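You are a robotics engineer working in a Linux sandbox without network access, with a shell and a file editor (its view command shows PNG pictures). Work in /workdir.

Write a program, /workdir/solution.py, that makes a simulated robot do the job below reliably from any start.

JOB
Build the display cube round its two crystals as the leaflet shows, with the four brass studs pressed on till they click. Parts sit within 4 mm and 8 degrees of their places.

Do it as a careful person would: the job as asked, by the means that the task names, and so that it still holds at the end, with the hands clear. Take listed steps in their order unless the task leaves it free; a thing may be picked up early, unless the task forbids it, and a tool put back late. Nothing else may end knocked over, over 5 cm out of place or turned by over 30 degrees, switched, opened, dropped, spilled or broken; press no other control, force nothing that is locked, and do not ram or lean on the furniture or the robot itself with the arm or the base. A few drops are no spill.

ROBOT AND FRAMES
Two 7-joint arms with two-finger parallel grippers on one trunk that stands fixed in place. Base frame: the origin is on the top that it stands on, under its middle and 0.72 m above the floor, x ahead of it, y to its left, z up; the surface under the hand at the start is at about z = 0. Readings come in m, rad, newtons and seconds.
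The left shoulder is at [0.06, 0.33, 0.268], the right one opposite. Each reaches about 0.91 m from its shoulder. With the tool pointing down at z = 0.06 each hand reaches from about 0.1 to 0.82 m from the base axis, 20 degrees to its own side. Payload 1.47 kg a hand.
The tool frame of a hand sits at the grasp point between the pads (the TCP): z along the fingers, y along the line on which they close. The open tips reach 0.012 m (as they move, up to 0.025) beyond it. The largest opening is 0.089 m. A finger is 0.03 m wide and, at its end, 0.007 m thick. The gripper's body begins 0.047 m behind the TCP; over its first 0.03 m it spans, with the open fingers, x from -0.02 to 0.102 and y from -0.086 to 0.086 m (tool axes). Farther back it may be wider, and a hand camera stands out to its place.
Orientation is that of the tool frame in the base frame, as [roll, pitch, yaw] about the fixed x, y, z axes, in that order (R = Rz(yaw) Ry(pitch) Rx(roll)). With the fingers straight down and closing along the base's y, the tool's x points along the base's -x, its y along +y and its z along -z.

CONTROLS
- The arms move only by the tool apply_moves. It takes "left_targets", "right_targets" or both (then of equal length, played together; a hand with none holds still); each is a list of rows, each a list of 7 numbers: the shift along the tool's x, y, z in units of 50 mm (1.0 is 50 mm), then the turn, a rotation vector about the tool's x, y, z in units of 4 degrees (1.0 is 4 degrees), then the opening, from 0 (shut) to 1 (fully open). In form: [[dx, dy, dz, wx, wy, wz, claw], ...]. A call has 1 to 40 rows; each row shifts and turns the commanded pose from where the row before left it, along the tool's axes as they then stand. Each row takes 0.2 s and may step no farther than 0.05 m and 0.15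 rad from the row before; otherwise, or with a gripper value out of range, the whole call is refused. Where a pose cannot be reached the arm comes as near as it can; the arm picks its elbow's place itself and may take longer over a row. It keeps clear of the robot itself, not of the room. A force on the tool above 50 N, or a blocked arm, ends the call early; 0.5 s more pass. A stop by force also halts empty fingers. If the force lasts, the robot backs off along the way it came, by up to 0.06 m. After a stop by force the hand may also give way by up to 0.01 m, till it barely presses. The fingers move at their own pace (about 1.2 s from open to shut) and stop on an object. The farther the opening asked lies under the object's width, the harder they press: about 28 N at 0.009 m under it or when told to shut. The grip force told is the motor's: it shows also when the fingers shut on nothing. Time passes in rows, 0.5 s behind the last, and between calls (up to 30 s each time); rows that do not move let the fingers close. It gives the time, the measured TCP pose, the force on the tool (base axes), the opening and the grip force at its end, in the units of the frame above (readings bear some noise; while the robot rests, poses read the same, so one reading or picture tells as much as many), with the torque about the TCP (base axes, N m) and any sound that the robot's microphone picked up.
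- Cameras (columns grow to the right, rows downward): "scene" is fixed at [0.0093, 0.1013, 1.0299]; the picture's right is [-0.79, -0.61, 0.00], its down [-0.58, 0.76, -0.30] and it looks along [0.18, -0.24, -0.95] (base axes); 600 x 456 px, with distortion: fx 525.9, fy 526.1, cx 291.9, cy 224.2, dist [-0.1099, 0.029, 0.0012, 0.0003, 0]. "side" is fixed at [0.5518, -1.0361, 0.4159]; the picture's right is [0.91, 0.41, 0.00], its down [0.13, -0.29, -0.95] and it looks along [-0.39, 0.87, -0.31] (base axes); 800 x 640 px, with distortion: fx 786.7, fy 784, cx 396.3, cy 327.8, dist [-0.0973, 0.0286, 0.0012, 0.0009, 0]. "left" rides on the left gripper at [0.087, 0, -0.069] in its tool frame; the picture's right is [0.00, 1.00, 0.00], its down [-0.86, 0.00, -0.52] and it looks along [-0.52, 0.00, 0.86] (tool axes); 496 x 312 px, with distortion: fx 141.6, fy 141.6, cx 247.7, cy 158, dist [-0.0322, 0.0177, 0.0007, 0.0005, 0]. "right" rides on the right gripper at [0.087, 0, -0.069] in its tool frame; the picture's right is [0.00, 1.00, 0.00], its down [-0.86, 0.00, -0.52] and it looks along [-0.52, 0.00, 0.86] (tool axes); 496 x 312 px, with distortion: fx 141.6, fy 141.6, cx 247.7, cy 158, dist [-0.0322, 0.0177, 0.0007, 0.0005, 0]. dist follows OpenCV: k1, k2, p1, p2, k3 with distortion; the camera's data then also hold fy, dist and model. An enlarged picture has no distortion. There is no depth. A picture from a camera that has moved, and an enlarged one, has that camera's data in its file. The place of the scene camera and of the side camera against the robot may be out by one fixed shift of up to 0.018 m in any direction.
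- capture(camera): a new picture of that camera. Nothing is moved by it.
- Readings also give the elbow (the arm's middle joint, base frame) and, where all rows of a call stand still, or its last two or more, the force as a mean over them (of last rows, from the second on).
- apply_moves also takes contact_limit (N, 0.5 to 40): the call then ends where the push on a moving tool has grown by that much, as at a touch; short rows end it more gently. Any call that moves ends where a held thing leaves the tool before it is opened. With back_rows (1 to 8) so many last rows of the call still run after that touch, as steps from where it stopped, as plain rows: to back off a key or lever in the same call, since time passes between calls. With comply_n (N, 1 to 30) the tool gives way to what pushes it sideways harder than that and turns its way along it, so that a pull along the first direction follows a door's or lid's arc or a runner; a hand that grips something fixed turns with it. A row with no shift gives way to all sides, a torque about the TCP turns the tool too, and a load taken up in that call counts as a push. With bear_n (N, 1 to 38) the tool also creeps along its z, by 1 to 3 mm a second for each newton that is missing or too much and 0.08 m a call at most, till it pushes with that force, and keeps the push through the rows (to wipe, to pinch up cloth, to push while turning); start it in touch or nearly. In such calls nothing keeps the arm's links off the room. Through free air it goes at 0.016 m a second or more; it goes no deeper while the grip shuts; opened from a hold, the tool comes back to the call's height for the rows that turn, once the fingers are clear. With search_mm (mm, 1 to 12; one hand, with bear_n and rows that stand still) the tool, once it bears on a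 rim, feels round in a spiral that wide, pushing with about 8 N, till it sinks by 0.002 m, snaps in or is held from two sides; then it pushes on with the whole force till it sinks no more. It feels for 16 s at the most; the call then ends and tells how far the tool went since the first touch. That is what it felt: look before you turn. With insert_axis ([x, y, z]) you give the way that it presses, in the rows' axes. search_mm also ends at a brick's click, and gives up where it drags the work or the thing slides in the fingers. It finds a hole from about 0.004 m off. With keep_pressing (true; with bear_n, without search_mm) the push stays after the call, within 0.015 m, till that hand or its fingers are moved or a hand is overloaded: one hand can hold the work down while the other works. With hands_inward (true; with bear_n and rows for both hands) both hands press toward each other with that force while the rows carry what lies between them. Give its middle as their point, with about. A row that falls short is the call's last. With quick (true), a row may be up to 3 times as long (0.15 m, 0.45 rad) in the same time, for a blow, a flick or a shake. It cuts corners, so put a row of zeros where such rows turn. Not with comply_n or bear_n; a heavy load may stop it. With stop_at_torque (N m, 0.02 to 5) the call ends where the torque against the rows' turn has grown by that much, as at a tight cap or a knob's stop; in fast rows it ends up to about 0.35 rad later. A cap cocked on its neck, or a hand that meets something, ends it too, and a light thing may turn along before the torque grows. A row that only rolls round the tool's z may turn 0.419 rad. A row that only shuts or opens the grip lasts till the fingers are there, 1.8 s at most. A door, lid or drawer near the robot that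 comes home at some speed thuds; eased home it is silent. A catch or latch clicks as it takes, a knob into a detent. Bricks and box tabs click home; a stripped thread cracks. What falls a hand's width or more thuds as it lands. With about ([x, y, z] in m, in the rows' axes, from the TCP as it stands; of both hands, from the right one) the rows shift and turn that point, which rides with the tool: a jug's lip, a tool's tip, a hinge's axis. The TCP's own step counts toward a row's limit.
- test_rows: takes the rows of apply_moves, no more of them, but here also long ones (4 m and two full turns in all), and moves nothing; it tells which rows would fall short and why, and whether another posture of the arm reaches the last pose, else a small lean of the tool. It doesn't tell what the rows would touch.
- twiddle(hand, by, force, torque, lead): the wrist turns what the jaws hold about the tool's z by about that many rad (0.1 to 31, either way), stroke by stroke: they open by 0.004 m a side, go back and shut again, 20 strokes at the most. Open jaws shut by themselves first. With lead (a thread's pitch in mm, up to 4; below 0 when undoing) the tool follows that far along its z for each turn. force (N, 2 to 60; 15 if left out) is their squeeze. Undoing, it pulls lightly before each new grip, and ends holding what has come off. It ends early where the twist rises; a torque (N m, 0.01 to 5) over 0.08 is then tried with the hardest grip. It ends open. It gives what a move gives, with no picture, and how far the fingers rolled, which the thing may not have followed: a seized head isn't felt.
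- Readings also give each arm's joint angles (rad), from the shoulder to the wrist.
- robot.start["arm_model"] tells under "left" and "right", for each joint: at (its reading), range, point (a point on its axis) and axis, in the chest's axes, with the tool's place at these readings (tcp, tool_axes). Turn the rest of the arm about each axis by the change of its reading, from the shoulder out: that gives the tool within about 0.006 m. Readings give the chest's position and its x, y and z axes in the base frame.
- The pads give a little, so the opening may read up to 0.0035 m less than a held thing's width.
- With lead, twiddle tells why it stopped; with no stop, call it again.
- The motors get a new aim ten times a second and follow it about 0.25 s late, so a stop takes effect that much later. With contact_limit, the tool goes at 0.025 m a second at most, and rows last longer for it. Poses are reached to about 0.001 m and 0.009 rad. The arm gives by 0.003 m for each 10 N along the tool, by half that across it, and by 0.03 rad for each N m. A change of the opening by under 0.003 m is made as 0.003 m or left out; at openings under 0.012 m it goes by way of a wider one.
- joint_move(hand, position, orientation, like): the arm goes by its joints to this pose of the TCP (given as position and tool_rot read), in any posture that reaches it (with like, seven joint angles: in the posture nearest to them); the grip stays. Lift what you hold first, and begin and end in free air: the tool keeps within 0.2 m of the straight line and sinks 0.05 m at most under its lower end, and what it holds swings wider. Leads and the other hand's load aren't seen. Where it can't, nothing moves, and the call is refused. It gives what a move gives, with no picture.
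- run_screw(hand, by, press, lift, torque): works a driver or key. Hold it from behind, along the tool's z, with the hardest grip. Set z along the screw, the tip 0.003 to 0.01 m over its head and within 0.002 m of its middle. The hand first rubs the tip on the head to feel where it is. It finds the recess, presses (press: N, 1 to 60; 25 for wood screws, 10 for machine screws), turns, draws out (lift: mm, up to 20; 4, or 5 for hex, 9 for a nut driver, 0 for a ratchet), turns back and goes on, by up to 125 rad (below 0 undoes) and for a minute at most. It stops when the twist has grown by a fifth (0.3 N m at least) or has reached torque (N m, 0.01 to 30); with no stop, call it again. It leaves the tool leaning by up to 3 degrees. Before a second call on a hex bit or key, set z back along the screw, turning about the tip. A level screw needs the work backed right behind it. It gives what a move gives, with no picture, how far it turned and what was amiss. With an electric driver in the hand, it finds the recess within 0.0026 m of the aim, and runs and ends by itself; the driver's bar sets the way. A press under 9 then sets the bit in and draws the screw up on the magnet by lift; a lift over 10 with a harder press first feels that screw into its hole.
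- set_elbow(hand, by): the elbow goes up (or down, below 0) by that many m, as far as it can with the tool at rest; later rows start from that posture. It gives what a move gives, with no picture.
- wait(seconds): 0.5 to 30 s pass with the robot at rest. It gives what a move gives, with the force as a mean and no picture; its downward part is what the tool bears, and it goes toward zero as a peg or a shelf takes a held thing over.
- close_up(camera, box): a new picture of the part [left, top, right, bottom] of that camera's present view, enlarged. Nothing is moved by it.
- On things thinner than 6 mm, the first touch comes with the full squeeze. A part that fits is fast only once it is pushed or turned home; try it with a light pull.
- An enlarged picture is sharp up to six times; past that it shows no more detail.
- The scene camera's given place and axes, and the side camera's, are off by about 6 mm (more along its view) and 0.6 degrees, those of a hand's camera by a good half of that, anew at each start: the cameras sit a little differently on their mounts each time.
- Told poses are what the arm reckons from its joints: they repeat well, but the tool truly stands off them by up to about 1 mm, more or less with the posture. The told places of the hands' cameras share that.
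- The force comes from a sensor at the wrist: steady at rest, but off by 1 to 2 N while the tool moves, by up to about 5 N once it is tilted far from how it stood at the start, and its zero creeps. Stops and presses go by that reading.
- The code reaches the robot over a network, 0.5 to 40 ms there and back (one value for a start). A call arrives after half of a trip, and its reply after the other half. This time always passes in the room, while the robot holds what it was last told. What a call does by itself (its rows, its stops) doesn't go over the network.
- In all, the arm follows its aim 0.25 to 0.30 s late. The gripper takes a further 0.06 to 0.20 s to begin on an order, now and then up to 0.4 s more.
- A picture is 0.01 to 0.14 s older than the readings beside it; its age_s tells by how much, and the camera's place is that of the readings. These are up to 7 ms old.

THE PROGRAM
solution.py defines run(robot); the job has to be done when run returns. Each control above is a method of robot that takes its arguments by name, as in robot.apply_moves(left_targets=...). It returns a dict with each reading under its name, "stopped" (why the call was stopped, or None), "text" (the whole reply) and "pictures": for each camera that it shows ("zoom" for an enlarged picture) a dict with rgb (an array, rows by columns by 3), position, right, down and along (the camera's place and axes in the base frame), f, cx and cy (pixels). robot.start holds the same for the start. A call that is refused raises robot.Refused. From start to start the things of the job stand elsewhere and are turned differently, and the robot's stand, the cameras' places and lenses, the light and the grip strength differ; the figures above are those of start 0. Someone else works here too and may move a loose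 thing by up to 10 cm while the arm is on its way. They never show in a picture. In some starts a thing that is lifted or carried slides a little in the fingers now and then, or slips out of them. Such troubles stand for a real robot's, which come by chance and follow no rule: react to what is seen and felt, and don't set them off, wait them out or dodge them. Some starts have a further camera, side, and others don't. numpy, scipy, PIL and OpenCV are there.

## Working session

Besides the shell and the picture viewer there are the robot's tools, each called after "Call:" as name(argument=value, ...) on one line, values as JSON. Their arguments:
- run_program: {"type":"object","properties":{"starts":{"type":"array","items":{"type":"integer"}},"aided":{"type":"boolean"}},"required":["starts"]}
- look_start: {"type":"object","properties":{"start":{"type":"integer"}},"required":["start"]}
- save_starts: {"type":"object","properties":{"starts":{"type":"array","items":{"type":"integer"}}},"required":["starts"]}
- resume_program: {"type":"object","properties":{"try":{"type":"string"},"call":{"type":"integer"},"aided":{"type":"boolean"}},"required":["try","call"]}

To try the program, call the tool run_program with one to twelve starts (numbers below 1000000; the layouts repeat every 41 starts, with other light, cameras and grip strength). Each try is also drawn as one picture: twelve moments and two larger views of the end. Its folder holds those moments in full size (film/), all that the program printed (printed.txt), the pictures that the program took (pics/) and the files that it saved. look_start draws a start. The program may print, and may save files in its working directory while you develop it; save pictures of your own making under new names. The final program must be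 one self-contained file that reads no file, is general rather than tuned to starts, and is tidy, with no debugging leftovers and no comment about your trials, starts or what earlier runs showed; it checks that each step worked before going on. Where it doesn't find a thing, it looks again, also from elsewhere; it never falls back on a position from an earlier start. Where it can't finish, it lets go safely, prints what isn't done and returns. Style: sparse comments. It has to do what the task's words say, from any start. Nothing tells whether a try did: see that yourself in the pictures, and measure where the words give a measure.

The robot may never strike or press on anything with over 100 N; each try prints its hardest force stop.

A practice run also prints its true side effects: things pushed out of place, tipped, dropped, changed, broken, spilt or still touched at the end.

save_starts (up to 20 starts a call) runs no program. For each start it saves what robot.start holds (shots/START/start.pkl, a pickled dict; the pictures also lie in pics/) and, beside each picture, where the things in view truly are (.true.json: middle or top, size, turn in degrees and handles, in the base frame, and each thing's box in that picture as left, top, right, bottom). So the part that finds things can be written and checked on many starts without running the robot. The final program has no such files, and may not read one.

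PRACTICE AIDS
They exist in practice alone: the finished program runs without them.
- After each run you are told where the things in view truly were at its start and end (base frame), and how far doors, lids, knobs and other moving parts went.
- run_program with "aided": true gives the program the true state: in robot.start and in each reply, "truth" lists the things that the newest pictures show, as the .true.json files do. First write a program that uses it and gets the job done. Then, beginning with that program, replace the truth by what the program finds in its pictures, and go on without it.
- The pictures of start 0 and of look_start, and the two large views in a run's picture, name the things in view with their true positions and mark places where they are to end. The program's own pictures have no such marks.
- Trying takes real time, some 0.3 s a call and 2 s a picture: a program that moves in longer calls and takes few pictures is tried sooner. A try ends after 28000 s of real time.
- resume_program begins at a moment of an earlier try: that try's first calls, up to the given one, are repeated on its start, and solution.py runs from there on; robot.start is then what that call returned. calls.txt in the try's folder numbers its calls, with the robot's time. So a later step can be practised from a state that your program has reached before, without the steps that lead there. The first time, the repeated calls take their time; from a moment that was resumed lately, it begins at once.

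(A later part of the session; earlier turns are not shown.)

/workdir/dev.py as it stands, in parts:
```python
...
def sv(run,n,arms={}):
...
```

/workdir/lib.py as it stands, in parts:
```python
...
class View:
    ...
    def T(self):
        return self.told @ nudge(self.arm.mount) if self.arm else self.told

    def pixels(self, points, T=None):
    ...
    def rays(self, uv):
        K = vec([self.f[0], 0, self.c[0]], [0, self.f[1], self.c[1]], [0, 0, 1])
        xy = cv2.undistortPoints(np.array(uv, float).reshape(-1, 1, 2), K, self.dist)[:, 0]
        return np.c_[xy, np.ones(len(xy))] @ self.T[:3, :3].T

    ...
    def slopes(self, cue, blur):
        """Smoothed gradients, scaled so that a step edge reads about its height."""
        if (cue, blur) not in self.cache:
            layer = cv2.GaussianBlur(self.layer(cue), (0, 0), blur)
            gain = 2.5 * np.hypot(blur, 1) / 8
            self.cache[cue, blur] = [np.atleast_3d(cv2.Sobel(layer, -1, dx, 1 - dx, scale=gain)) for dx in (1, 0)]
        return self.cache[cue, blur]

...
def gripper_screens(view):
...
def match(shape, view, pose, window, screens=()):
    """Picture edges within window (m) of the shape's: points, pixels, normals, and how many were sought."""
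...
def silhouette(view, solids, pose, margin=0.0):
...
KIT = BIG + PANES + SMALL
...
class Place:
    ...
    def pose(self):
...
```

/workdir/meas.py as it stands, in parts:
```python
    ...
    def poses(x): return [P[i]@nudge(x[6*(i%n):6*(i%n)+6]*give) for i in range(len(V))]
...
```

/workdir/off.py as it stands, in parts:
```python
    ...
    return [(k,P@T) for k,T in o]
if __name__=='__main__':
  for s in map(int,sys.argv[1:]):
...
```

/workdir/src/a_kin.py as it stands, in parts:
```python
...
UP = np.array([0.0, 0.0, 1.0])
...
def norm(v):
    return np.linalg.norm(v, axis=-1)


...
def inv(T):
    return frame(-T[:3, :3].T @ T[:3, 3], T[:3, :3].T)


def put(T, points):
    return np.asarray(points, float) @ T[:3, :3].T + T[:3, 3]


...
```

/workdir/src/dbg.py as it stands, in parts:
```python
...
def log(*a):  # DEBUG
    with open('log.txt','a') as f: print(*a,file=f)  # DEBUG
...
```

```bash
cd /workdir && grep -n -E "surveyed|reviewed|seen|leaflet|outlook|LOST|sight (tall|squat)|DROPPED|TRUTH" runs/017_start2/log.txt | cut -c1-420 | head -70; ls runs | tail -8; cat ld.py; cat dev.py | head -60
```

```text
1:outlook left [354.7 -55.1 379.7 | -165.5 -0.2 90.2] 8 410 3.4
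2:   seen plinth 0.49 [313.7 -90.3 -0.0 | 0.0 0.0 -88.1]
3:   seen top pane 0.25 [418.9 -365.8 0.0 | -0.0 -0.0 88.5]
4:   seen stud 0.65 [224.0 -244.7 -0.0 | -0.0 0.0 0.0]
5:   seen stud 0.65 [223.9 -244.7 -0.0 | -0.0 0.0 0.0]
6:   seen tall crystal 0.63 [441.9 32.6 -0.0 | 0.0 -0.0 0.0]
7:   seen stud 0.57 [24.2 -215.4 0.0 | -0.0 0.0 -0.0]
8:   seen clip 0.55 [287.3 -308.5 -0.0 | 0.0 0.0 11.0]
9:   seen stud 0.52 [101.4 -58.6 -0.0 | 0.0 0.0 -0.0]
10:   seen stud 0.5 [67.2 -118.9 -0.0 | -0.0 0.0 -0.0]
11:   seen stud 0.49 [101.6 -58.7 -0.0 | 0.0 0.0 -0.0]
12:   seen clip 0.45 [289.6 -223.3 -0.0 | 0.0 0.0 30.1]
13:   seen clip 0.45 [173.0 -96.3 -0.0 | -0.0 -0.0 4.3]
14:   seen clip 0.44 [269.7 -424.4 -0.0 | 0.0 -0.0 141.3]
15:   seen clip 0.44 [289.8 -223.4 -0.0 | 0.0 0.0 30.0]
16:   seen stud 0.23 [66.1 -118.5 0.0 | 0.0 -0.0 0.0]
17:outlook right [117.2 -573.8 380.5 | -165.3 0.1 -89.8] 5 189 14.2
18:   seen stud 0.65 [224.0 -244.7 -0.0 | -0.0 0.0 0.0]
19:   seen stud 0.65 [223.9 -244.7 -0.0 | -0.0 0.0 0.0]
20:   seen tall crystal 0.64 [444.1 26.9 0.0 | -0.0 0.0 -0.0]
21:   seen tall crystal 0.63 [441.9 32.6 -0.0 | 0.0 -0.0 0.0]
22:   seen stud 0.57 [24.2 -215.4 0.0 | -0.0 0.0 -0.0]
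23:   seen clip 0.56 [271.0 -432.1 -0.0 | -0.0 0.0 140.4]
24:   seen clip 0.55 [287.3 -308.5 -0.0 | 0.0 0.0 11.0]
25:   seen stud 0.52 [101.4 -58.6 -0.0 | 0.0 0.0 -0.0]
26:   seen stud 0.5 [67.2 -118.9 -0.0 | -0.0 0.0 -0.0]
27:   seen stud 0.49 [101.6 -58.7 -0.0 | 0.0 0.0 -0.0]
28:   seen stud 0.46 [224.4 -252.0 -0.0 | 0.0 -0.0 -0.0]
29:   seen clip 0.45 [289.6 -223.3 -0.0 | 0.0 0.0 30.1]
30:   seen clip 0.45 [173.0 -96.3 -0.0 | -0.0 -0.0 4.3]
31:   seen clip 0.44 [288.4 -315.1 0.0 | 0.0 0.0 10.9]
32:   seen clip 0.44 [269.7 -424.4 -0.0 | 0.0 -0.0 141.3]
33:   seen clip 0.44 [289.8 -223.4 -0.0 | 0.0 0.0 30.0]
34:   seen squat crystal 0.41 [430.8 -201.7 0.0 | -0.0 0.0 -0.0]
35:   seen clip 0.32 [288.5 -315.6 0.0 | -0.0 0.0 10.8]
36:   seen clip 0.3 [290.5 -230.3 -0.0 | 0.0 -0.0 31.3]
37:   seen stud 0.23 [66.1 -118.5 0.0 | 0.0 -0.0 0.0]
38:surveyed ('le', '') ('pl', 'TRUE[3.7 0.2 0. ] t0') ('to', 'TRUE[-6.2 -0.3  0.5] t0') ('ra', '') ('mi', 'TRUE[ 3.8 -2.8  0. ] t0') ('si', 'TRUE[1.  3.6 0.5] t0') ('si', 'TRUE[1.2 3.1 0.5] t0') ('st', 'TRUE[-1.  -4.3  0. ] t0') ('ta', 'TRUE[ 2.1 -3.6  0. ] t0') ('st', 'TRUE[-2.2 -1.6 -0. ] t0') ('cl', 'TRUE[-2.2 -4.2  0. ] t0') ('st', 'TRUE[ 0.6 -1.4  0. ] t0') ('st', 'TRUE[-1.2 -1.1  0. ] t0') ('cl', 'TRUE[-2.9 -3.
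54:leaflet [595.0 -95.0 0.0 | 0.0 0.0 -90.0] [598.7 -96.2 0.0 | -0.0 0.0 -90.3] 0.8153846153846154
55:   seen top pane 0.31 [418.1 -369.3 0.0 | -0.0 -0.0 88.2]
56:   seen top pane 0.28 [423.1 -367.8 0.0 | -0.0 -0.0 87.3]
57:   seen stud 0.68 [223.4 -246.6 -0.0 | -0.0 0.0 0.0]
58:   seen tall crystal 0.65 [454.2 41.0 0.0 | -0.0 0.0 -0.0]
59:   seen tall crystal 0.64 [444.4 30.2 -0.0 | 0.0 -0.0 -0.0]
60:   seen stud 0.64 [223.5 -246.6 -0.0 | -0.0 0.0 0.0]
61:   seen stud 0.57 [22.5 -216.0 0.0 | -0.0 0.0 -0.0]
62:   seen clip 0.56 [270.7 -427.6 -0.0 | -0.0 0.0 139.9]
63:   seen clip 0.53 [286.7 -311.0 -0.0 | 0.0 0.0 10.8]
64:   seen stud 0.53 [101.6 -58.9 -0.0 | 0.0 0.0 -0.0]
65:   seen stud 0.5 [66.5 -119.2 -0.0 | -0.0 0.0 -0.0]
66:   seen stud 0.49 [226.2 -244.7 -0.0 | 0.0 -0.0 0.0]
67:   seen stud 0.47 [101.8 -59.0 -0.0 | 0.0 0.0 -0.0]
68:   seen clip 0.46 [173.3 -97.2 -0.0 | -0.0 -0.0 3.8]
69:   seen clip 0.46 [289.7 -225.5 -0.0 | 0.0 0.0 29.9]
70:   seen clip 0.46 [289.9 -309.3 -0.0 | 0.0 0.0 10.7]
71:   seen clip 0.45 [268.2 -427.3 -0.0 | 0.0 -0.0 141.1]
72:   seen clip 0.43 [289.8 -225.6 -0.0 | 0.0 0.0 29.9]
73:   seen squat crystal 0.4 [435.4 -195.5 0.0 | -0.0 0.0 0.0]
74:   seen clip 0.31 [289.8 -310.1 0.0 | -0.0 0.0 10.8]
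75:   seen clip 0.3 [293.2 -223.3 -0.0 | 0.0 -0.0 31.3]
76:   seen stud 0.22 [65.5 -118.8 0.0 | 0.0 -0.0 -0.0]
77:reviewed ('le', '') ('pl', 'TRUE[ 1.6 -1.1  0. ] t0') ('to', 'TRUE[-2.7 -1.   0.5] t0') ('ra', 'TRUE[ 1.4 -0.  -0. ] t0') ('mi', 'TRUE[ 0.3 -1.4 -0. ] t0') ('si', 'TRUE[ 1.3 -0.4  0.5] t0') ('si', 'TRUE[1.5 0.  0.5] t0') ('st', 'TRUE[-0.4 -2.4  0. ] t0') ('ta', 'TRUE[-10.2 -12.   -0. ] t0') ('st', 'TRUE[-0.5 -1.  -0. ] t0') ('cl', 'TRUE[-0.1  4.3  0. ] t0') ('cl', 'TRUE[-1.1 -1.8  0. ] t0') ('st', 'TRUE[ 0.4 -1.1 
79:  sight tall crystal [445.3 30.6 0.0 | 0.0 -0.0 0.0] off [-8.9 -10.4 -0.0 | 0.0 -0.0 0.0] 0.62 0.47 TRUE[-1.3 -1.6 -0. ] t0
81:  sight tall crystal [445.1 30.4 0.0 | -0.0 0.0 0.0] off [-0.2 -0.2 0.0 | -0.0 0.0 0.0] 0.62 0.75 TRUE[-1.1 -1.4 -0. ] t0
93:  sight squat crystal [442.4 -184.5 0.0 | -0.0 0.0 0.0] off [7.0 11.0 0.0 | 0.0 0.0 0.0] 0.0 0.0 TRUE[-14.4 -17.5   0.5] t0
94:LOST the squat crystal is not where it was
95:  TRUTH squat crystal [((0.394, -0.244, 0.022), 0)]
96:outlook right [236.0 -444.8 380.4 | -165.2 0.4 -0.6] 4 0 103.3
97:   seen clip 0.66 [268.9 -428.2 0.0 | -0.0 0.0 140.9]
98:   seen stud 0.62 [224.5 -245.4 0.0 | 0.0 -0.0 -0.0]
016_start3
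016_start36
016_start6
016_start7
017_start2
017_start3
017_start5
017_start8
from off import *
import re,os
K={k.name.replace(' ','_'):k for k in KIT}
def slid(shape,before,after,pose,sink):
    """pose: at the time of before"""
    mask=silhouette(before,shape.solids,pose,.0008)
    v,u=np.nonzero(mask); 
    eye=before.T[:3,3]; top=put(pose,shape.solids[0].rings.reshape(-1,3).mean(0))
    rays=before.rays(np.c_[u,v]); pts=eye+rays*((top[2]-eye[2])/rays[:,2]).clip(0,1.3*norm(top-eye))[:,None]
    e=[np.sqrt(norm(x.slopes('any',1.5)[1])) for x in (before,after)]
    ref=e[0][v,u]; ref=unit(ref-ref.mean())
    S=np.arange(-.004,.0121,.00025); sc=[]
    for s in S:
        uv=before.pixels(pts+s*sink).round().astype(int).clip(0,before.size.astype(int)-1)
        x=e[1][uv[:,1],uv[:,0]]; sc.append(ref@unit(x-x.mean()))
    sc=np.array(sc); k=sc.argmax()
    return S[k]*1e3,sc[k],sc[16],sc[np.abs(S-S[k])>.002].max()
for run in sys.argv[1:]:
    L=[l for l in open(f'runs/{run}/log.txt') if l.startswith('  load')]; out=[]
    for f in sorted(glob.glob(f'runs/{run}/s*_*.jpg')):
        n=int(os.path.basename(f)[1:4])
        if '_grip_' in f: g=sv(run,n)
        if '_load_' in f:
            l=L.pop(0); kind=K[f.split('_load_')[1][:-4]]; v=sv(run,n)
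            r=slid(kind.shape,g,v,g.poses[0],-UP)
            out.append('%s %.1f (%.2f %.2f %.2f) T%s'%(kind.name[:2],*r,l[l.index('TRUE'):].split(']')[0].split()[-1]))
    print(run,' | '.join(out))
import pickle, numpy as np, json, cv2, glob
def start(s): return pickle.load(open(f'/workdir/shots/{s}/start.pkl','rb'))
def truth(s):
    th={}
    for f in glob.glob(f'/workdir/shots/{s}/pics/*.true.json'):
        for t in json.load(open(f))['things']:
            th[(t['name'],tuple(t['centre']))]=t
    return list(th.values())
def proj(c,P):
    d=np.asarray(P,float)-c['position']; z=d@c['along']; x=d@c['right']/z; y=d@c['down']/z
    if 'dist' in c:
        k=c['dist']; r2=x*x+y*y; g=1+k[0]*r2+k[1]*r2*r2
        x,y=x*g+2*k[2]*x*y+k[3]*(r2+2*x*x), y*g+k[2]*(r2+2*y*y)+2*k[3]*x*y
    return np.stack([np.where(z>0,c['f']*x+c['cx'],-99), c.get('fy',c['f'])*y+c['cy']],-1)
def load(f):
    c={k:(np.array(v) if isinstance(v,list) else v) for k,v in json.load(open(f[:-4]+'.json')).items()}
    c['rgb']=cv2.imread(f)[...,::-1].copy(); return c
class FA:
    def __init__(s): s.mount=np.zeros(6); s.T=None; s.gap=None
def lv(f,arm=None,gap=None):
    import lib
    v=lib.View(load(f),arm)
    if gap is not None:
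        v.gap=gap; v.tool=v.told@lib.inv(lib.frame((.087,0,-.069),lib.vec([0,1,0],[-.8563,0,-.5165],[-.5165,0,.8563]).T))
    return v
def draw(shape,v,pose,scale=1,screens=()):
    import lib
    im=cv2.resize(v.rgb[...,::-1],None,fx=scale,fy=scale,interpolation=cv2.INTER_CUBIC).copy()
    k,uv,n=shape.shown(v,pose,screens)
    for p in uv: cv2.circle(im,tuple(int(x) for x in ((p+.5)*scale-.5)*16),12,(0,0,255),-1,cv2.LINE_AA,4)
    return im
def sv(run,n,arms={}):
    import lib
    d=pickle.load(open(glob.glob(f'/workdir/runs/{run:03d}*/s{n:03d}.pkl' if isinstance(run,int) else f'/workdir/runs/{run}/s{n:03d}.pkl')[0],'rb'))
    v=lib.View.__new__(lib.View); v.__dict__.update(d); v.cache={}; v.arm=None; v.open=d.get('open',np.ones(v.rgb.shape[:2],bool))
    if d['hand']:
        v.arm=arms.get(d['hand']) or FA()
        if d['hand'] not in arms: v.arm.mount=d['mount']
    return v
```

```bash
cd /workdir && sed -n 39,53p runs/017_start2/log.txt | cut -c1-250; grep -h -E "^mount|^bias" runs/017_start{3,5,8}/log.txt; grep -h reviewed runs/017_start{3,5,8}/log.txt | sed -e "s/TRUE//g; s/ t0//g; s/'//g" | cut -c1-600
```

```text
cal left [314.4 -91.1 -3.4 | 0.0 -0.2 -88.2] 0.99
cal left [313.5 -93.2 -2.5 | 0.1 0.0 -88.1] 0.96
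cal left [314.0 -92.9 -3.4 | 0.2 0.2 -88.1] 0.99
cal left [316.7 -93.8 -2.7 | -0.0 -0.0 -88.0] 0.99
cal left [316.6 -92.6 -3.7 | 0.1 0.0 -88.1] 0.99
mount [-2.1776  2.3441 -1.9109  3.2877  2.2472  7.1082 -0.3096 -1.5348 -0.7665  1.4197 -0.5229 -4.8795] 0.32647205828243464 0.7836048248820524
bias [ 0.      0.     -0.7664] [315.0 -92.4 0.0 | 0.0 0.0 -88.4]
cal right [312.6 -91.5 -1.6 | 0.1 -0.1 -88.1] 0.97
cal right [316.2 -89.8 0.5 | 0.2 0.1 -88.1] 0.99
cal right [317.3 -93.3 -2.2 | 0.1 -0.2 -88.0] 0.99
cal right [313.6 -96.7 -2.0 | -0.1 0.1 -88.0] 0.99
cal right [315.7 -97.8 -0.3 | -0.1 -0.1 -88.1] 1.0
cal right [311.6 -95.4 0.1 | 0.0 0.0 -88.1] 0.93
mount [ -1.6995   2.6751  -0.3245   1.1745  -7.6234  11.9887  -1.4614   2.9904  -0.1151   0.0729  -0.4062 -12.2068] 0.34899746129917153 0.8814085917782729
bias [-0.4988 -1.4163 -0.1151] [315.0 -92.4 0.0 | 0.0 0.0 -88.8]
mount [ 1.5102 -1.7449 -4.3511  1.5784  1.1915 -1.727  -2.2765  1.1879 -1.1004  0.7465 -1.1402  2.3527] 0.25653390421890154 0.8791753141128578
bias [ 0.      0.     -1.1005] [341.4 236.9 0.0 | 0.0 0.0 -91.7]
mount [  1.4012   2.7291   4.3246  -0.6902  -2.6887   9.9705  -3.2472  -3.9165   0.3359   2.3839   0.3117 -10.2092] 0.2917067913086816 0.787164028575484
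bias [-0.0138 -0.3487  0.3359] [341.4 236.9 0.0 | 0.0 0.0 -92.1]
mount [ 1.7336 -2.7897 -0.4589  7.4533  2.7377 -3.3554 -2.6562  3.6962 -1.0403 -1.5188 -1.6069  5.2917] 0.334703823374332 0.9552508653467356
bias [ 0.      0.     -1.0404] [311.2 211.4 0.0 | 0.0 0.0 -90.1]
mount [-0.3801 -2.5149  3.5528  4.1494  0.4523  6.2946  1.0564  0.3738  0.1911  3.3936  1.3177 -5.3253] 0.23414300315591058 0.6683244626805223
bias [0.2874 1.3067 0.1911] [311.2 211.4 0.0 | 0.0 0.0 -90.0]
mount [-1.8091  0.4058  8.2776 -1.4131 -6.1827 -0.6624  5.0935  3.265  -1.3941 -4.0551  5.1764 -4.0099] 0.3137427465386513 0.7775486112631267
bias [ 0.      0.     -1.3941] [283.8 -88.2 0.0 | 0.0 0.0 177.6]
mount [-3.6351 -1.51   -2.9583  6.5046 -4.8898 -0.4933 -4.5167  3.8246 -0.1718 -2.0821  3.0214 -0.2654] 0.25247542331201744 0.7210010394146946
bias [ 0.094  -0.2767 -0.1718] [283.8 -88.2 0.0 | 0.0 0.0 177.8]
reviewed (le, ) (pl, [-0.1 -0.4  0. ]) (to, [ 0.2 -0.1  0.5]) (ra, [-0.1 -1.  -0. ]) (mi, [-1.1  0.7 -0. ]) (si, [ 0.1 -1.1  0.5]) (si, [ 0.3 -0.9  0.5]) (st, [-0.1  0.4  0. ]) (st, [-0.4  0.7  0. ]) (sq, [0.2 1.8 0.5]) (cl, [-0.8  0.6 -0. ]) (st, [-0.8 -0.1  0. ]) (cl, [ 0.   1.2 -0. ]) (ta, [-0.6  1.8  0. ]) (st, [ 0.2 -0.1  0. ]) (cl, [1.5 0.8 0. ]) (cl, [0.8 0.5 0. ])
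reviewed (le, ) (pl, [-0.6  0.8  0. ]) (to, [-0.3 -0.4  0.5]) (ra, [-0.5  0.3 -0. ]) (mi, [-0.  -0.5 -0. ]) (si, [-0.4  0.2  0.5]) (si, [-0.4 -0.1  0.5]) (st, [ 0.  -0.8  0. ]) (ta, [ 1.9 -0.1 -0. ]) (cl, [-0.4 -0.7 -0. ]) (st, [ 0.5 -0.4  0. ]) (sq, [ 1.1 -2.8  0.5]) (st, [1.  0.3 0. ]) (st, [0.2 0.6 0. ]) (cl, [-0.5  0.4 -0. ]) (cl, [-0.8 -0.1  0. ]) (cl, [0.4 0.4 0. ])
reviewed (le, ) (pl, [-0.2  0.8  0. ]) (to, [-0.2 -0.6  0.5]) (ra, [0.5 1.2 0. ]) (mi, [1.1 0.2 0. ]) (si, [-0.2  1.9  0.5]) (si, [-0.2  1.4  0.5]) (st, [-0.3 -0.3  0. ]) (sq, [ 1.5 -0.2  0.5]) (ta, [ 1.5 -0.2  0. ]) (st, [ 0.5 -1.4  0. ]) (st, [ 0.2 -0.2  0. ]) (st, [ 1.7 -0.5  0. ]) (cl, [-0.9 -0.2  0. ]) (cl, [ 0.6 -0.7  0. ]) (cl, [ 0.7 -1.7  0. ]) (cl, [ 0.5 -1.1 -0. ])
```

```bash
cd /workdir && cat > ld2.py <<'EOF'
from off import *
import re,os
K={k.name.replace(' ','_'):k for k in KIT}
def reach(solid,eye,rays):
    rate=rays@solid.normals.T; t=(solid.offsets+.0008-eye@solid.normals.T)/np.where(np.abs(rate)<1e-9,1e-9,rate)
    enter,leave=np.where(rate<0,t,-9).max(1),np.where(rate>0,t,9).min(1)
    return np.where(enter<leave,enter,np.inf)
def slid(shape,before,after,pose,mode):
    mask=silhouette(before,shape.bodies,pose,.0008)
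    if mode&1:
        mask&=~silhouette(before,[s for s,_ in gripper_screens(before)[1:]],before.tool,.0008)
    v,u=np.nonzero(mask[::2,::2]); v,u=2*v,2*u
    eye=before.T[:3,3]; rays=before.rays(np.c_[u,v])
    t=np.min([reach(s,put(inv(pose),eye),rays@pose[:3,:3]) for s in shape.bodies],0); ok=np.isfinite(t)
    u,v,pts=u[ok],v[ok],eye+rays[ok]*t[ok,None]
    if mode&2: e=[np.sqrt(np.hypot(*map(norm,x.slopes('any',1.5)))) for x in (before,after)]
    else: e=[np.sqrt(norm(x.slopes('any',1.5)[1])) for x in (before,after)]
    ref=e[0][v,u]
    S=np.arange(-.004,.0201,.00025); sc=[]
    for s in S:
        x,y=before.pixels(pts-s*UP).round().clip(0,before.size-1).astype(int).T
        sc.append(np.corrcoef(ref,e[1][y,x])[0,1])
    sc=np.array(sc); k=sc.argmax()
    return S[k]*1e3,sc[k],sc[np.abs(S-S[k])>.003].max()
if __name__=='__main__':
  for run in sys.argv[2:]:
    L=[l for l in open(f'runs/{run}/log.txt') if l.startswith('  load')]; out=[]
    for f in sorted(glob.glob(f'runs/{run}/s*_*.jpg')):
        n=int(os.path.basename(f)[1:4])
        if '_grip_' in f: g=sv(run,n); gn=n
        if '_load_' in f:
            l=L.pop(0); kind=K[f.split('_load_')[1][:-4]]; v=sv(run,n)
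            if not re.match(sys.argv[1],kind.name): continue
            print(run,gn,n,kind.name[:5],l.split()[1:3],*['| %.1f (%.2f %.2f)'%slid(kind.shape,g,v,g.poses[0],m) for m in range(4)],l[l.index('TRUE'):].strip())
EOF
python3 ld2.py 'mirror|side' 017_start2 017_start3 017_start5 017_start8
```

```text
017_start2 29 31 mirro ['0.0', '0.72'] | 0.0 (0.70 0.35) | 0.0 (0.66 0.50) | 0.0 (0.93 0.88) | 0.0 (0.93 0.88) TRUE[-0.5 -1.2  0.2] t0
017_start2 29 34 mirro ['0.0', '0.56'] | 10.5 (0.60 0.54) | 10.5 (0.76 0.56) | 11.5 (0.89 0.87) | 11.5 (0.93 0.90) TRUE[ -0.8  -1.2 -12.1] t0
017_start2 29 35 mirro ['0.0', '0.55'] | 10.5 (0.58 0.52) | 10.5 (0.73 0.56) | 11.5 (0.89 0.87) | 11.5 (0.93 0.91) TRUE[ -0.6  -1.1 -11.9] t0
017_start2 29 36 mirro ['0.0', '0.55'] | 11.0 (0.58 0.52) | 10.5 (0.72 0.56) | 11.5 (0.89 0.87) | 11.5 (0.93 0.91) TRUE[ -0.6  -1.1 -11.9] t0
017_start2 29 37 mirro ['0.0', '0.55'] | 11.0 (0.54 0.54) | 11.0 (0.67 0.49) | 10.8 (0.88 0.85) | 10.8 (0.91 0.88) TRUE[-0.7 -3.1  0.8] t0
017_start2 29 40 mirro ['0.0', '0.55'] | 11.0 (0.57 0.53) | 11.0 (0.70 0.52) | 11.5 (0.89 0.86) | 11.5 (0.93 0.90) TRUE[ -1.1   1.1 -12.3] t1
017_start2 29 41 mirro ['0.0', '0.57'] | 11.0 (0.57 0.54) | 11.0 (0.72 0.56) | 11.3 (0.86 0.83) | 11.5 (0.92 0.90) TRUE[ -0.5   1.2 -11.9] t1
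017_start2 29 42 mirro ['0.0', '0.57'] | 11.0 (0.57 0.55) | 11.0 (0.72 0.56) | 11.3 (0.87 0.83) | 11.5 (0.92 0.90) TRUE[ -0.5   1.2 -11.9] t1
017_start2 29 43 mirro ['0.0', '0.56'] | 0.0 (0.54 0.43) | 12.3 (0.48 0.47) | 12.3 (0.83 0.81) | 11.8 (0.87 0.86) TRUE[-0.4 -4.4  1.2] t0
017_start2 29 46 mirro ['0.0', '0.53'] | 0.0 (0.50 0.42) | 13.0 (0.51 0.46) | 12.3 (0.86 0.84) | 12.3 (0.91 0.89) TRUE[ -0.3   1.7 -12.1] t3
017_start2 29 47 mirro ['0.0', '0.53'] | 0.0 (0.50 0.41) | 14.3 (0.49 0.47) | 13.5 (0.84 0.83) | 13.5 (0.88 0.88) TRUE[ -0.6   1.2 -12. ] t4
017_start2 29 48 mirro ['0.0', '0.53'] | 0.0 (0.51 0.41) | 14.3 (0.49 0.47) | 13.5 (0.84 0.83) | 13.5 (0.88 0.88) TRUE[ -0.6   1.2 -12. ] t4
017_start2 29 49 mirro ['0.0', '0.54'] | 0.0 (0.53 0.44) | 15.0 (0.48 0.48) | 9.5 (0.83 0.81) | 7.5 (0.87 0.86) TRUE[-1.4 -4.6  1.4] t0
017_start2 29 52 mirro ['0.0', '0.52'] | 0.0 (0.50 0.41) | 15.5 (0.50 0.46) | 9.0 (0.85 0.84) | 14.0 (0.89 0.89) TRUE[0.2 1.4 4.6] t4
017_start2 29 53 mirro ['0.0', '0.55'] | 0.0 (0.54 0.46) | 14.5 (0.50 0.49) | 10.5 (0.84 0.84) | 9.0 (0.88 0.88) TRUE[-2.2 -2.9  0.7] t0
017_start2 29 56 mirro ['0.0', '0.54'] | 0.0 (0.52 0.40) | 0.0 (0.49 0.49) | 8.0 (0.84 0.83) | 8.0 (0.88 0.87) TRUE[-0.1  3.8  9.8] t5
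017_start2 29 57 mirro ['0.0', '0.53'] | 0.0 (0.51 0.37) | 0.0 (0.47 0.45) | 14.5 (0.85 0.84) | 14.0 (0.88 0.87) TRUE[-0.   3.8 10.5] t5
017_start2 29 58 mirro ['0.0', '0.53'] | 0.0 (0.51 0.39) | 0.0 (0.47 0.46) | 14.5 (0.85 0.84) | 13.5 (0.88 0.87) TRUE[-0.   3.8 10.5] t5
017_start2 29 59 mirro ['0.0', '0.56'] | 0.0 (0.54 0.45) | 0.0 (0.50 0.50) | 10.5 (0.82 0.82) | 10.5 (0.86 0.86) TRUE[ 0.5 -4.4  0.4] t0
017_start2 29 62 mirro ['0.0', '0.54'] | 0.0 (0.52 0.44) | 15.3 (0.53 0.49) | 9.0 (0.84 0.84) | 13.5 (0.89 0.88) TRUE[-1.3  3.3 10.8] t5
017_start2 29 63 mirro ['0.0', '0.53'] | 0.0 (0.50 0.43) | 15.0 (0.54 0.45) | 10.5 (0.84 0.83) | 11.8 (0.89 0.88) TRUE[-0.8  3.  11.1] t5
017_start2 29 64 mirro ['0.0', '0.53'] | 0.0 (0.50 0.43) | 15.0 (0.53 0.46) | 10.5 (0.83 0.83) | 11.8 (0.88 0.88) TRUE[-0.8  3.  11.1] t5
017_start2 29 65 mirro ['0.0', '0.57'] | 0.0 (0.56 0.50) | 15.0 (0.53 0.52) | 9.5 (0.83 0.82) | 7.5 (0.87 0.86) TRUE[-1.7 -7.   0.7] t0
017_start2 29 68 mirro ['0.0', '0.54'] | 0.0 (0.51 0.43) | 15.0 (0.52 0.49) | 8.0 (0.84 0.83) | 8.0 (0.88 0.88) TRUE[0.1 3.4 6.3] t5
017_start2 29 69 mirro ['0.0', '0.58'] | 0.0 (0.56 0.46) | 15.0 (0.54 0.54) | 10.5 (0.83 0.82) | 9.0 (0.87 0.86) TRUE[ 0.5 -6.7  1.4] t0
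017_start2 29 72 mirro ['0.0', '0.54'] | 0.0 (0.52 0.46) | 15.0 (0.55 0.50) | 9.0 (0.85 0.82) | 9.0 (0.89 0.87) TRUE[-1.1  4.3  9.2] t4
017_start2 29 73 mirro ['0.0', '0.55'] | 0.0 (0.54 0.44) | 15.8 (0.54 0.52) | 7.8 (0.83 0.80) | 7.5 (0.88 0.86) TRUE[-1.1  4.2  9.6] t4
017_start2 29 74 mirro ['0.0', '0.55'] | 0.0 (0.53 0.43) | 15.8 (0.54 0.51) | 7.8 (0.83 0.80) | 7.5 (0.89 0.86) TRUE[-1.1  4.2  9.6] t4
017_start2 29 75 mirro ['0.0', '0.56'] | 0.0 (0.54 0.46) | 15.8 (0.52 0.51) | 10.5 (0.83 0.82) | 7.5 (0.87 0.86) TRUE[-1.5 -7.6  1. ] t0
017_start2 29 78 mirro ['0.0', '0.55'] | 11.0 (0.60 0.53) | 11.0 (0.72 0.50) | 11.3 (0.91 0.88) | 11.5 (0.95 0.92) TRUE[-2.  -5.8  9.8] t0
017_start2 29 79 mirro ['0.0', '0.54'] | 10.5 (0.55 0.51) | 10.5 (0.67 0.49) | 10.5 (0.88 0.86) | 10.5 (0.92 0.89) TRUE[  1.9 -10.4   0.6] t0
017_start2 29 82 mirro ['0.0', '0.6'] | 0.0 (0.59 0.55) | 7.3 (0.69 0.60) | 11.3 (0.88 0.87) | 11.5 (0.90 0.90) TRUE[-0.9  9.2  1.3] t0
017_start2 29 83 mirro ['0.0', '0.47'] | 7.3 (0.54 0.45) | 8.0 (0.67 0.60) | 11.5 (0.87 0.87) | 11.3 (0.90 0.89) TRUE[  0.2   2.1 -11. ] t3
017_start2 85 87 mirro ['0.0', '0.81'] | 0.0 (0.83 0.59) | 0.0 (0.86 0.67) | 0.0 (0.95 0.88) | 0.0 (0.94 0.86) TRUE[-0.2  0.6  9. ] t9
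017_start2 92 94 side  ['0.0', '0.87'] | 0.0 (0.80 0.21) | 0.0 (0.81 0.31) | 0.0 (0.92 0.76) | 0.0 (0.92 0.80) TRUE[ 1.5  0.9 -0. ] t0
017_start2 99 101 side  ['0.0', '0.89'] | 0.0 (0.82 0.17) | 0.0 (0.83 0.31) | 0.0 (0.92 0.76) | 0.0 (0.92 0.80) TRUE[ 2.1 -0.1 -0.5] t0
017_start3 24 26 mirro ['0.0', '0.5'] | 0.0 (0.51 0.18) | 0.0 (0.47 0.23) | 0.0 (0.63 0.60) | 0.0 (0.69 0.63) TRUE[-1.1  0.4  0.2] t0
017_start3 24 29 mirro ['0.0', '0.52'] | 0.0 (0.52 0.13) | 0.0 (0.46 0.20) | 0.0 (0.58 0.55) | 0.0 (0.65 0.60) TRUE[-1.7 -0.   0.4] t0
017_start3 32 34 side  ['4.3', '0.66'] | 4.8 (0.61 0.48) | 4.8 (0.77 0.56) | 4.8 (0.83 0.79) | 4.8 (0.87 0.82) TRUE[-0.6 -0.9  0.2] t1
017_start3 39 41 side  ['0.0', '0.73'] | 0.0 (0.68 0.34) | 0.3 (0.66 0.49) | 0.3 (0.70 0.63) | 0.3 (0.76 0.75) TRUE[ 0.3 -1.2 -0.6] t0
017_start5 25 27 mirro ['-0.5', '0.68'] | -0.2 (0.70 0.24) | -0.2 (0.77 0.28) | -0.2 (0.81 0.75) | -0.2 (0.87 0.78) TRUE[ 0.5 -0.4 -0.2] t0
017_start5 32 34 side  ['0.0', '0.76'] | 0.3 (0.76 0.56) | 0.3 (0.81 0.68) | 0.3 (0.83 0.80) | 0.3 (0.83 0.81) TRUE[-1.3  0.7 -0.1] t0
017_start5 39 41 side  ['0.0', '0.84'] | 0.0 (0.79 0.40) | 0.0 (0.73 0.47) | 0.0 (0.94 0.82) | 0.0 (0.92 0.85) TRUE[-0.9  0.5  0.1] t0
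017_start8 39 41 mirro ['0.0', '0.42'] | 0.0 (0.40 0.27) | 0.3 (0.48 0.41) | 0.3 (0.66 0.61) | 1.8 (0.70 0.69) TRUE[ 0.3 -0.5 -0.4] t0
017_start8 46 48 side  ['0.0', '0.82'] | 0.0 (0.73 0.22) | 0.0 (0.74 0.34) | 0.0 (0.64 0.55) | 0.0 (0.67 0.60) TRUE[-0.2  1.5 -0.6] t0
017_start8 53 55 side  ['0.0', '0.44'] | 0.0 (0.41 0.10) | 0.0 (0.49 0.16) | 0.0 (0.77 0.71) | 0.0 (0.74 0.69) TRUE[-0.1  1.6  0.2] t0
017_start8 53 58 side  ['0.0', '0.45'] | 0.0 (0.48 0.19) | 0.0 (0.57 0.25) | 0.0 (0.78 0.71) | 0.0 (0.74 0.67) TRUE[-0.9  0.1  0.6] t0
```

```bash
cd /workdir && python3 ld2.py 'clip|stud|tall|squat|top' 017_start2 017_start3 017_start5 017_start8 | sed -e 's/017_start//; s/TRUE//' | awk -F'|' '{print $1 "|" $3 "|" $5}' | cut -c1-130
```

```text
2 14 16 tall  ['0.0', '0.79'] | 0.0 (0.81 0.12) | 0.0 (0.87 0.51) [-0.5 -1.4  0.1] t0
2 22 24 squat ['0.0', '0.92'] | 0.0 (0.92 0.14) | 0.0 (0.93 0.18) [-0.3 -2.8  0.1] t0
2 22 26 squat ['0.0', '0.82'] | 0.0 (0.82 0.32) | 0.0 (0.83 0.27) [-0.8 -3.   0.4] t0
2 106 108 clip ['0.0', '0.81'] | 0.0 (0.82 0.13) | 0.0 (0.82 0.46) [-0.4 -1.8  0.1] t0
2 106 110 clip ['0.0', '0.82'] | 0.0 (0.82 0.15) | 0.0 (0.81 0.46) [-0.6 -2.  -0. ] t0
2 106 111 clip ['0.0', '0.81'] | 0.0 (0.82 0.16) | 0.0 (0.81 0.45) [-1.1 -1.5  0.2] t0
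2 106 112 clip ['0.0', '0.82'] | 0.0 (0.83 0.15) | 0.0 (0.81 0.46) [-0.8 -1.6  0.1] t0
2 106 113 clip ['0.0', '0.81'] | 0.0 (0.82 0.14) | 0.0 (0.82 0.46) [-0.6 -1.6 -0.1] t0
2 106 115 clip ['0.0', '0.82'] | 0.0 (0.83 0.15) | 0.0 (0.81 0.46) [-1.2 -1.2 -0.1] t0
2 106 116 clip ['0.0', '0.81'] | 0.0 (0.82 0.16) | 0.0 (0.81 0.45) [-1.2 -1.8  0.1] t0
2 106 117 clip ['0.0', '0.81'] | 0.0 (0.82 0.15) | 0.0 (0.81 0.46) [-0.8 -1.4  0.1] t0
2 106 118 clip ['0.0', '0.81'] | 0.0 (0.82 0.13) | 0.0 (0.82 0.46) [-0.8 -1.7 -0.4] t0
2 106 120 clip ['0.0', '0.81'] | 0.0 (0.82 0.14) | 0.0 (0.81 0.46) [-0.5 -1.9 -0. ] t0
2 106 121 clip ['0.0', '0.81'] | 0.0 (0.82 0.15) | 0.0 (0.81 0.46) [-0.4 -1.6  0.2] t0
2 106 122 clip ['0.0', '0.81'] | 0.0 (0.82 0.14) | 0.0 (0.81 0.47) [-0.7 -1.2  0.2] t0
2 106 123 clip ['3.5', '0.74'] | 3.0 (0.78 0.13) | 3.0 (0.80 0.48) [-0.4 -2.   0.6] t0
2 106 125 clip ['3.5', '0.73'] | 3.0 (0.78 0.15) | 3.0 (0.79 0.46) [-0.3 -1.2  0.1] t0
3 11 13 tall  ['0.0', '0.4'] | 0.0 (0.43 0.12) | 0.0 (0.52 0.23) [ 0.4 -1.6  0. ] t0
3 11 15 tall  ['0.0', '0.35'] | 0.0 (0.36 0.10) | -0.2 (0.41 0.17) [ 0.6 -1.6  0.1] t0
3 18 20 squat ['5.5', '0.45'] | 5.8 (0.63 0.10) | 5.8 (0.52 0.11) [-0.2 -0.4 -0.7] t0
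3 46 48 clip ['0.0', '0.65'] | 0.0 (0.64 0.05) | 0.0 (0.63 0.20) [0.4 1.1 0.6] t0
3 52 54 clip ['0.0', '0.84'] | 0.0 (0.83 0.15) | 0.0 (0.86 0.44) [-0.8 -0.5 -0.3] t0
3 58 60 clip ['0.0', '0.86'] | 0.0 (0.86 0.19) | 0.0 (0.88 0.44) [-0.4 -0.7 -0.2] t0
3 64 66 clip ['0.0', '0.86'] | 0.0 (0.84 0.13) | 0.0 (0.91 0.42) [-0.5  1.   0. ] t0
3 64 68 clip ['0.0', '0.85'] | 0.0 (0.83 0.12) | 0.0 (0.89 0.44) [0.3 0.6 0.2] t0
3 71 73 top p ['0.0', '0.93'] | -0.2 (0.75 0.58) | -0.2 (0.72 0.56) [-0.4  0.8 -0.3] t0
3 80 81 stud ['1.5', '0.57'] | 2.8 (0.55 0.52) | 2.8 (0.53 0.49) [ 0.9  0.2 -1.1] t4
3 83 85 stud ['0.0', '0.8'] | 0.0 (0.80 0.17) | 0.0 (0.80 0.22) [ 0.5  0.  -0.2] t0
3 90 92 stud ['0.0', '0.53'] | 0.0 (0.51 0.17) | 0.0 (0.44 0.07) [-0.8  1.2 -0.2] t0
3 97 99 stud ['0.0', '0.68'] | 0.0 (0.65 0.16) | 0.0 (0.67 0.13) [0.6 0.5 0.4] t0
3 104 105 stud ['0.0', '0.64'] | -0.7 (0.60 0.55) | -0.7 (0.54 0.48) [-0.7 -0.2 -0.3] t1
3 107 109 stud ['0.0', '0.8'] | 0.0 (0.79 0.13) | 0.0 (0.79 0.16) [ 0.4 -1.1 -0.1] t0
5 11 13 tall  ['0.0', '0.75'] | 0.0 (0.74 0.09) | 0.0 (0.80 0.33) [ 0.4 -1.5  0. ] t0
5 17 19 squat ['0.0', '0.78'] | 0.0 (0.79 0.23) | 0.0 (0.67 0.17) [ 0.9 -3.5  0.1] t0
5 17 21 squat ['0.0', '0.66'] | 0.0 (0.66 0.18) | 0.0 (0.55 0.15) [ 0.9 -3.7  0.2] t0
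5 17 22 squat ['0.0', '0.67'] | 0.0 (0.67 0.17) | 0.0 (0.55 0.13) [ 0.8 -3.3  0.7] t1
5 46 47 clip ['0.0', '0.79'] | 0.0 (0.80 0.28) | 0.0 (0.80 0.56) [-1.7 -0.1  0. ] t0
5 49 51 clip ['0.0', '0.72'] | 0.0 (0.72 0.26) | 0.0 (0.86 0.60) [-1.1  0.8 -0.1] t0
5 55 56 clip ['0.0', '0.84'] | 0.0 (0.84 0.27) | 0.0 (0.87 0.47) [-0.5 -1.3 -0.1] t0
5 58 60 clip ['0.0', '0.8'] | 0.0 (0.78 0.16) | 0.3 (0.83 0.43) [ 0.3  0.2 -0.1] t0
5 64 66 clip ['0.0', '0.89'] | 0.0 (0.88 0.24) | 0.0 (0.92 0.53) [-0.1 -0.8  0.3] t0
5 70 71 clip ['0.0', '0.75'] | 0.0 (0.76 0.30) | 0.0 (0.79 0.50) [ 0.9  1.4 -0.1] t0
5 73 75 clip ['0.0', '0.8'] | 0.0 (0.79 0.11) | 0.0 (0.85 0.52) [-1.4  0.1  0.1] t0
5 79 81 top p ['0.0', '0.94'] | -0.2 (0.73 0.56) | -0.2 (0.68 0.52) [ 0.1 -0.6 -0.2] t0
5 88 90 stud ['0.0', '0.81'] | 0.0 (0.80 0.24) | 0.0 (0.82 0.23) [ 0.  -1.6 -0.1] t1
5 95 96 stud ['0.0', '0.65'] | -0.5 (0.62 0.56) | -0.5 (0.53 0.48) [-0.  -0.6  0.1] t0
5 98 100 stud ['0.0', '0.78'] | 0.0 (0.76 0.21) | 0.0 (0.77 0.22) [ 0.  -1.6 -0.1] t1
5 105 107 stud ['0.0', '0.78'] | 0.0 (0.76 0.09) | 0.0 (0.77 0.17) [-0.5 -0.9  0. ] t0
5 112 114 stud ['0.0', '0.78'] | 0.0 (0.76 0.20) | 0.0 (0.72 0.18) [ 1.1 -0.3  0.1] t0
8 26 28 tall  ['0.0', '0.46'] | 0.3 (0.42 0.15) | 0.0 (0.46 0.22) [-0.5 -0.9  0.2] t0
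8 32 34 squat ['0.0', '0.79'] | 0.0 (0.79 0.12) | 0.0 (0.68 0.07) [-0.1 -0.6 -0.4] t0
8 32 36 squat ['0.0', '0.76'] | 0.0 (0.76 0.17) | 0.0 (0.65 0.09) [ 0.6 -0.5 -0.3] t0
8 61 63 clip ['0.0', '0.77'] | 0.0 (0.77 0.30) | 0.0 (0.77 0.46) [-0.  -1.7  0.1] t0
8 67 68 clip ['0.0', '0.85'] | 0.0 (0.84 0.36) | 0.0 (0.88 0.42) [-2.5 -0.1  0.5] t0
8 70 72 clip ['0.0', '0.71'] | 0.0 (0.72 0.21) | 0.0 (0.76 0.45) [-0.9  0.8 -0.4] t0
8 76 78 clip ['0.0', '0.77'] | 0.0 (0.76 0.23) | 0.0 (0.78 0.46) [-0.7  2.1 -0.3] t1
8 82 84 clip ['0.0', '0.75'] | 0.0 (0.74 0.26) | 0.0 (0.81 0.44) [-0.8 -2.5  0.5] t0
8 82 86 clip ['0.0', '0.76'] | 0.0 (0.76 0.28) | 0.0 (0.81 0.46) [ 0.  -2.4  0.2] t0
8 89 91 top p ['0.0', '0.8'] | -0.2 (0.58 0.44) | -0.2 (0.51 0.39) [-0.2  0.4 -0.3] t0
8 98 100 stud ['0.0', '0.73'] | 0.0 (0.71 0.23) | 0.0 (0.71 0.22) [ 0.3 -0.6  0.2] t0
8 105 106 stud ['0.0', '0.83'] | 0.0 (0.82 0.29) | 0.0 (0.84 0.30) [ 0.7 -1.1  0.6] t0
8 108 110 stud ['0.0', '0.41'] | 0.0 (0.37 0.13) | 0.0 (0.40 0.24) [ 0.6 -1.2 -0.5] t0
8 115 116 stud ['0.0', '0.79'] | -0.7 (0.77 0.71) | -0.7 (0.80 0.73) [1.1 0.5 0.5] t0
8 118 120 stud ['0.0', '0.79'] | 0.0 (0.78 0.20) | 0.0 (0.86 0.33) [ 0.  -0.8 -0.1] t0
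8 125 127 stud ['0.0', '0.53'] | 0.0 (0.49 0.25) | 0.0 (0.47 0.22) [-0.7 -0.1  0.3] t0
```

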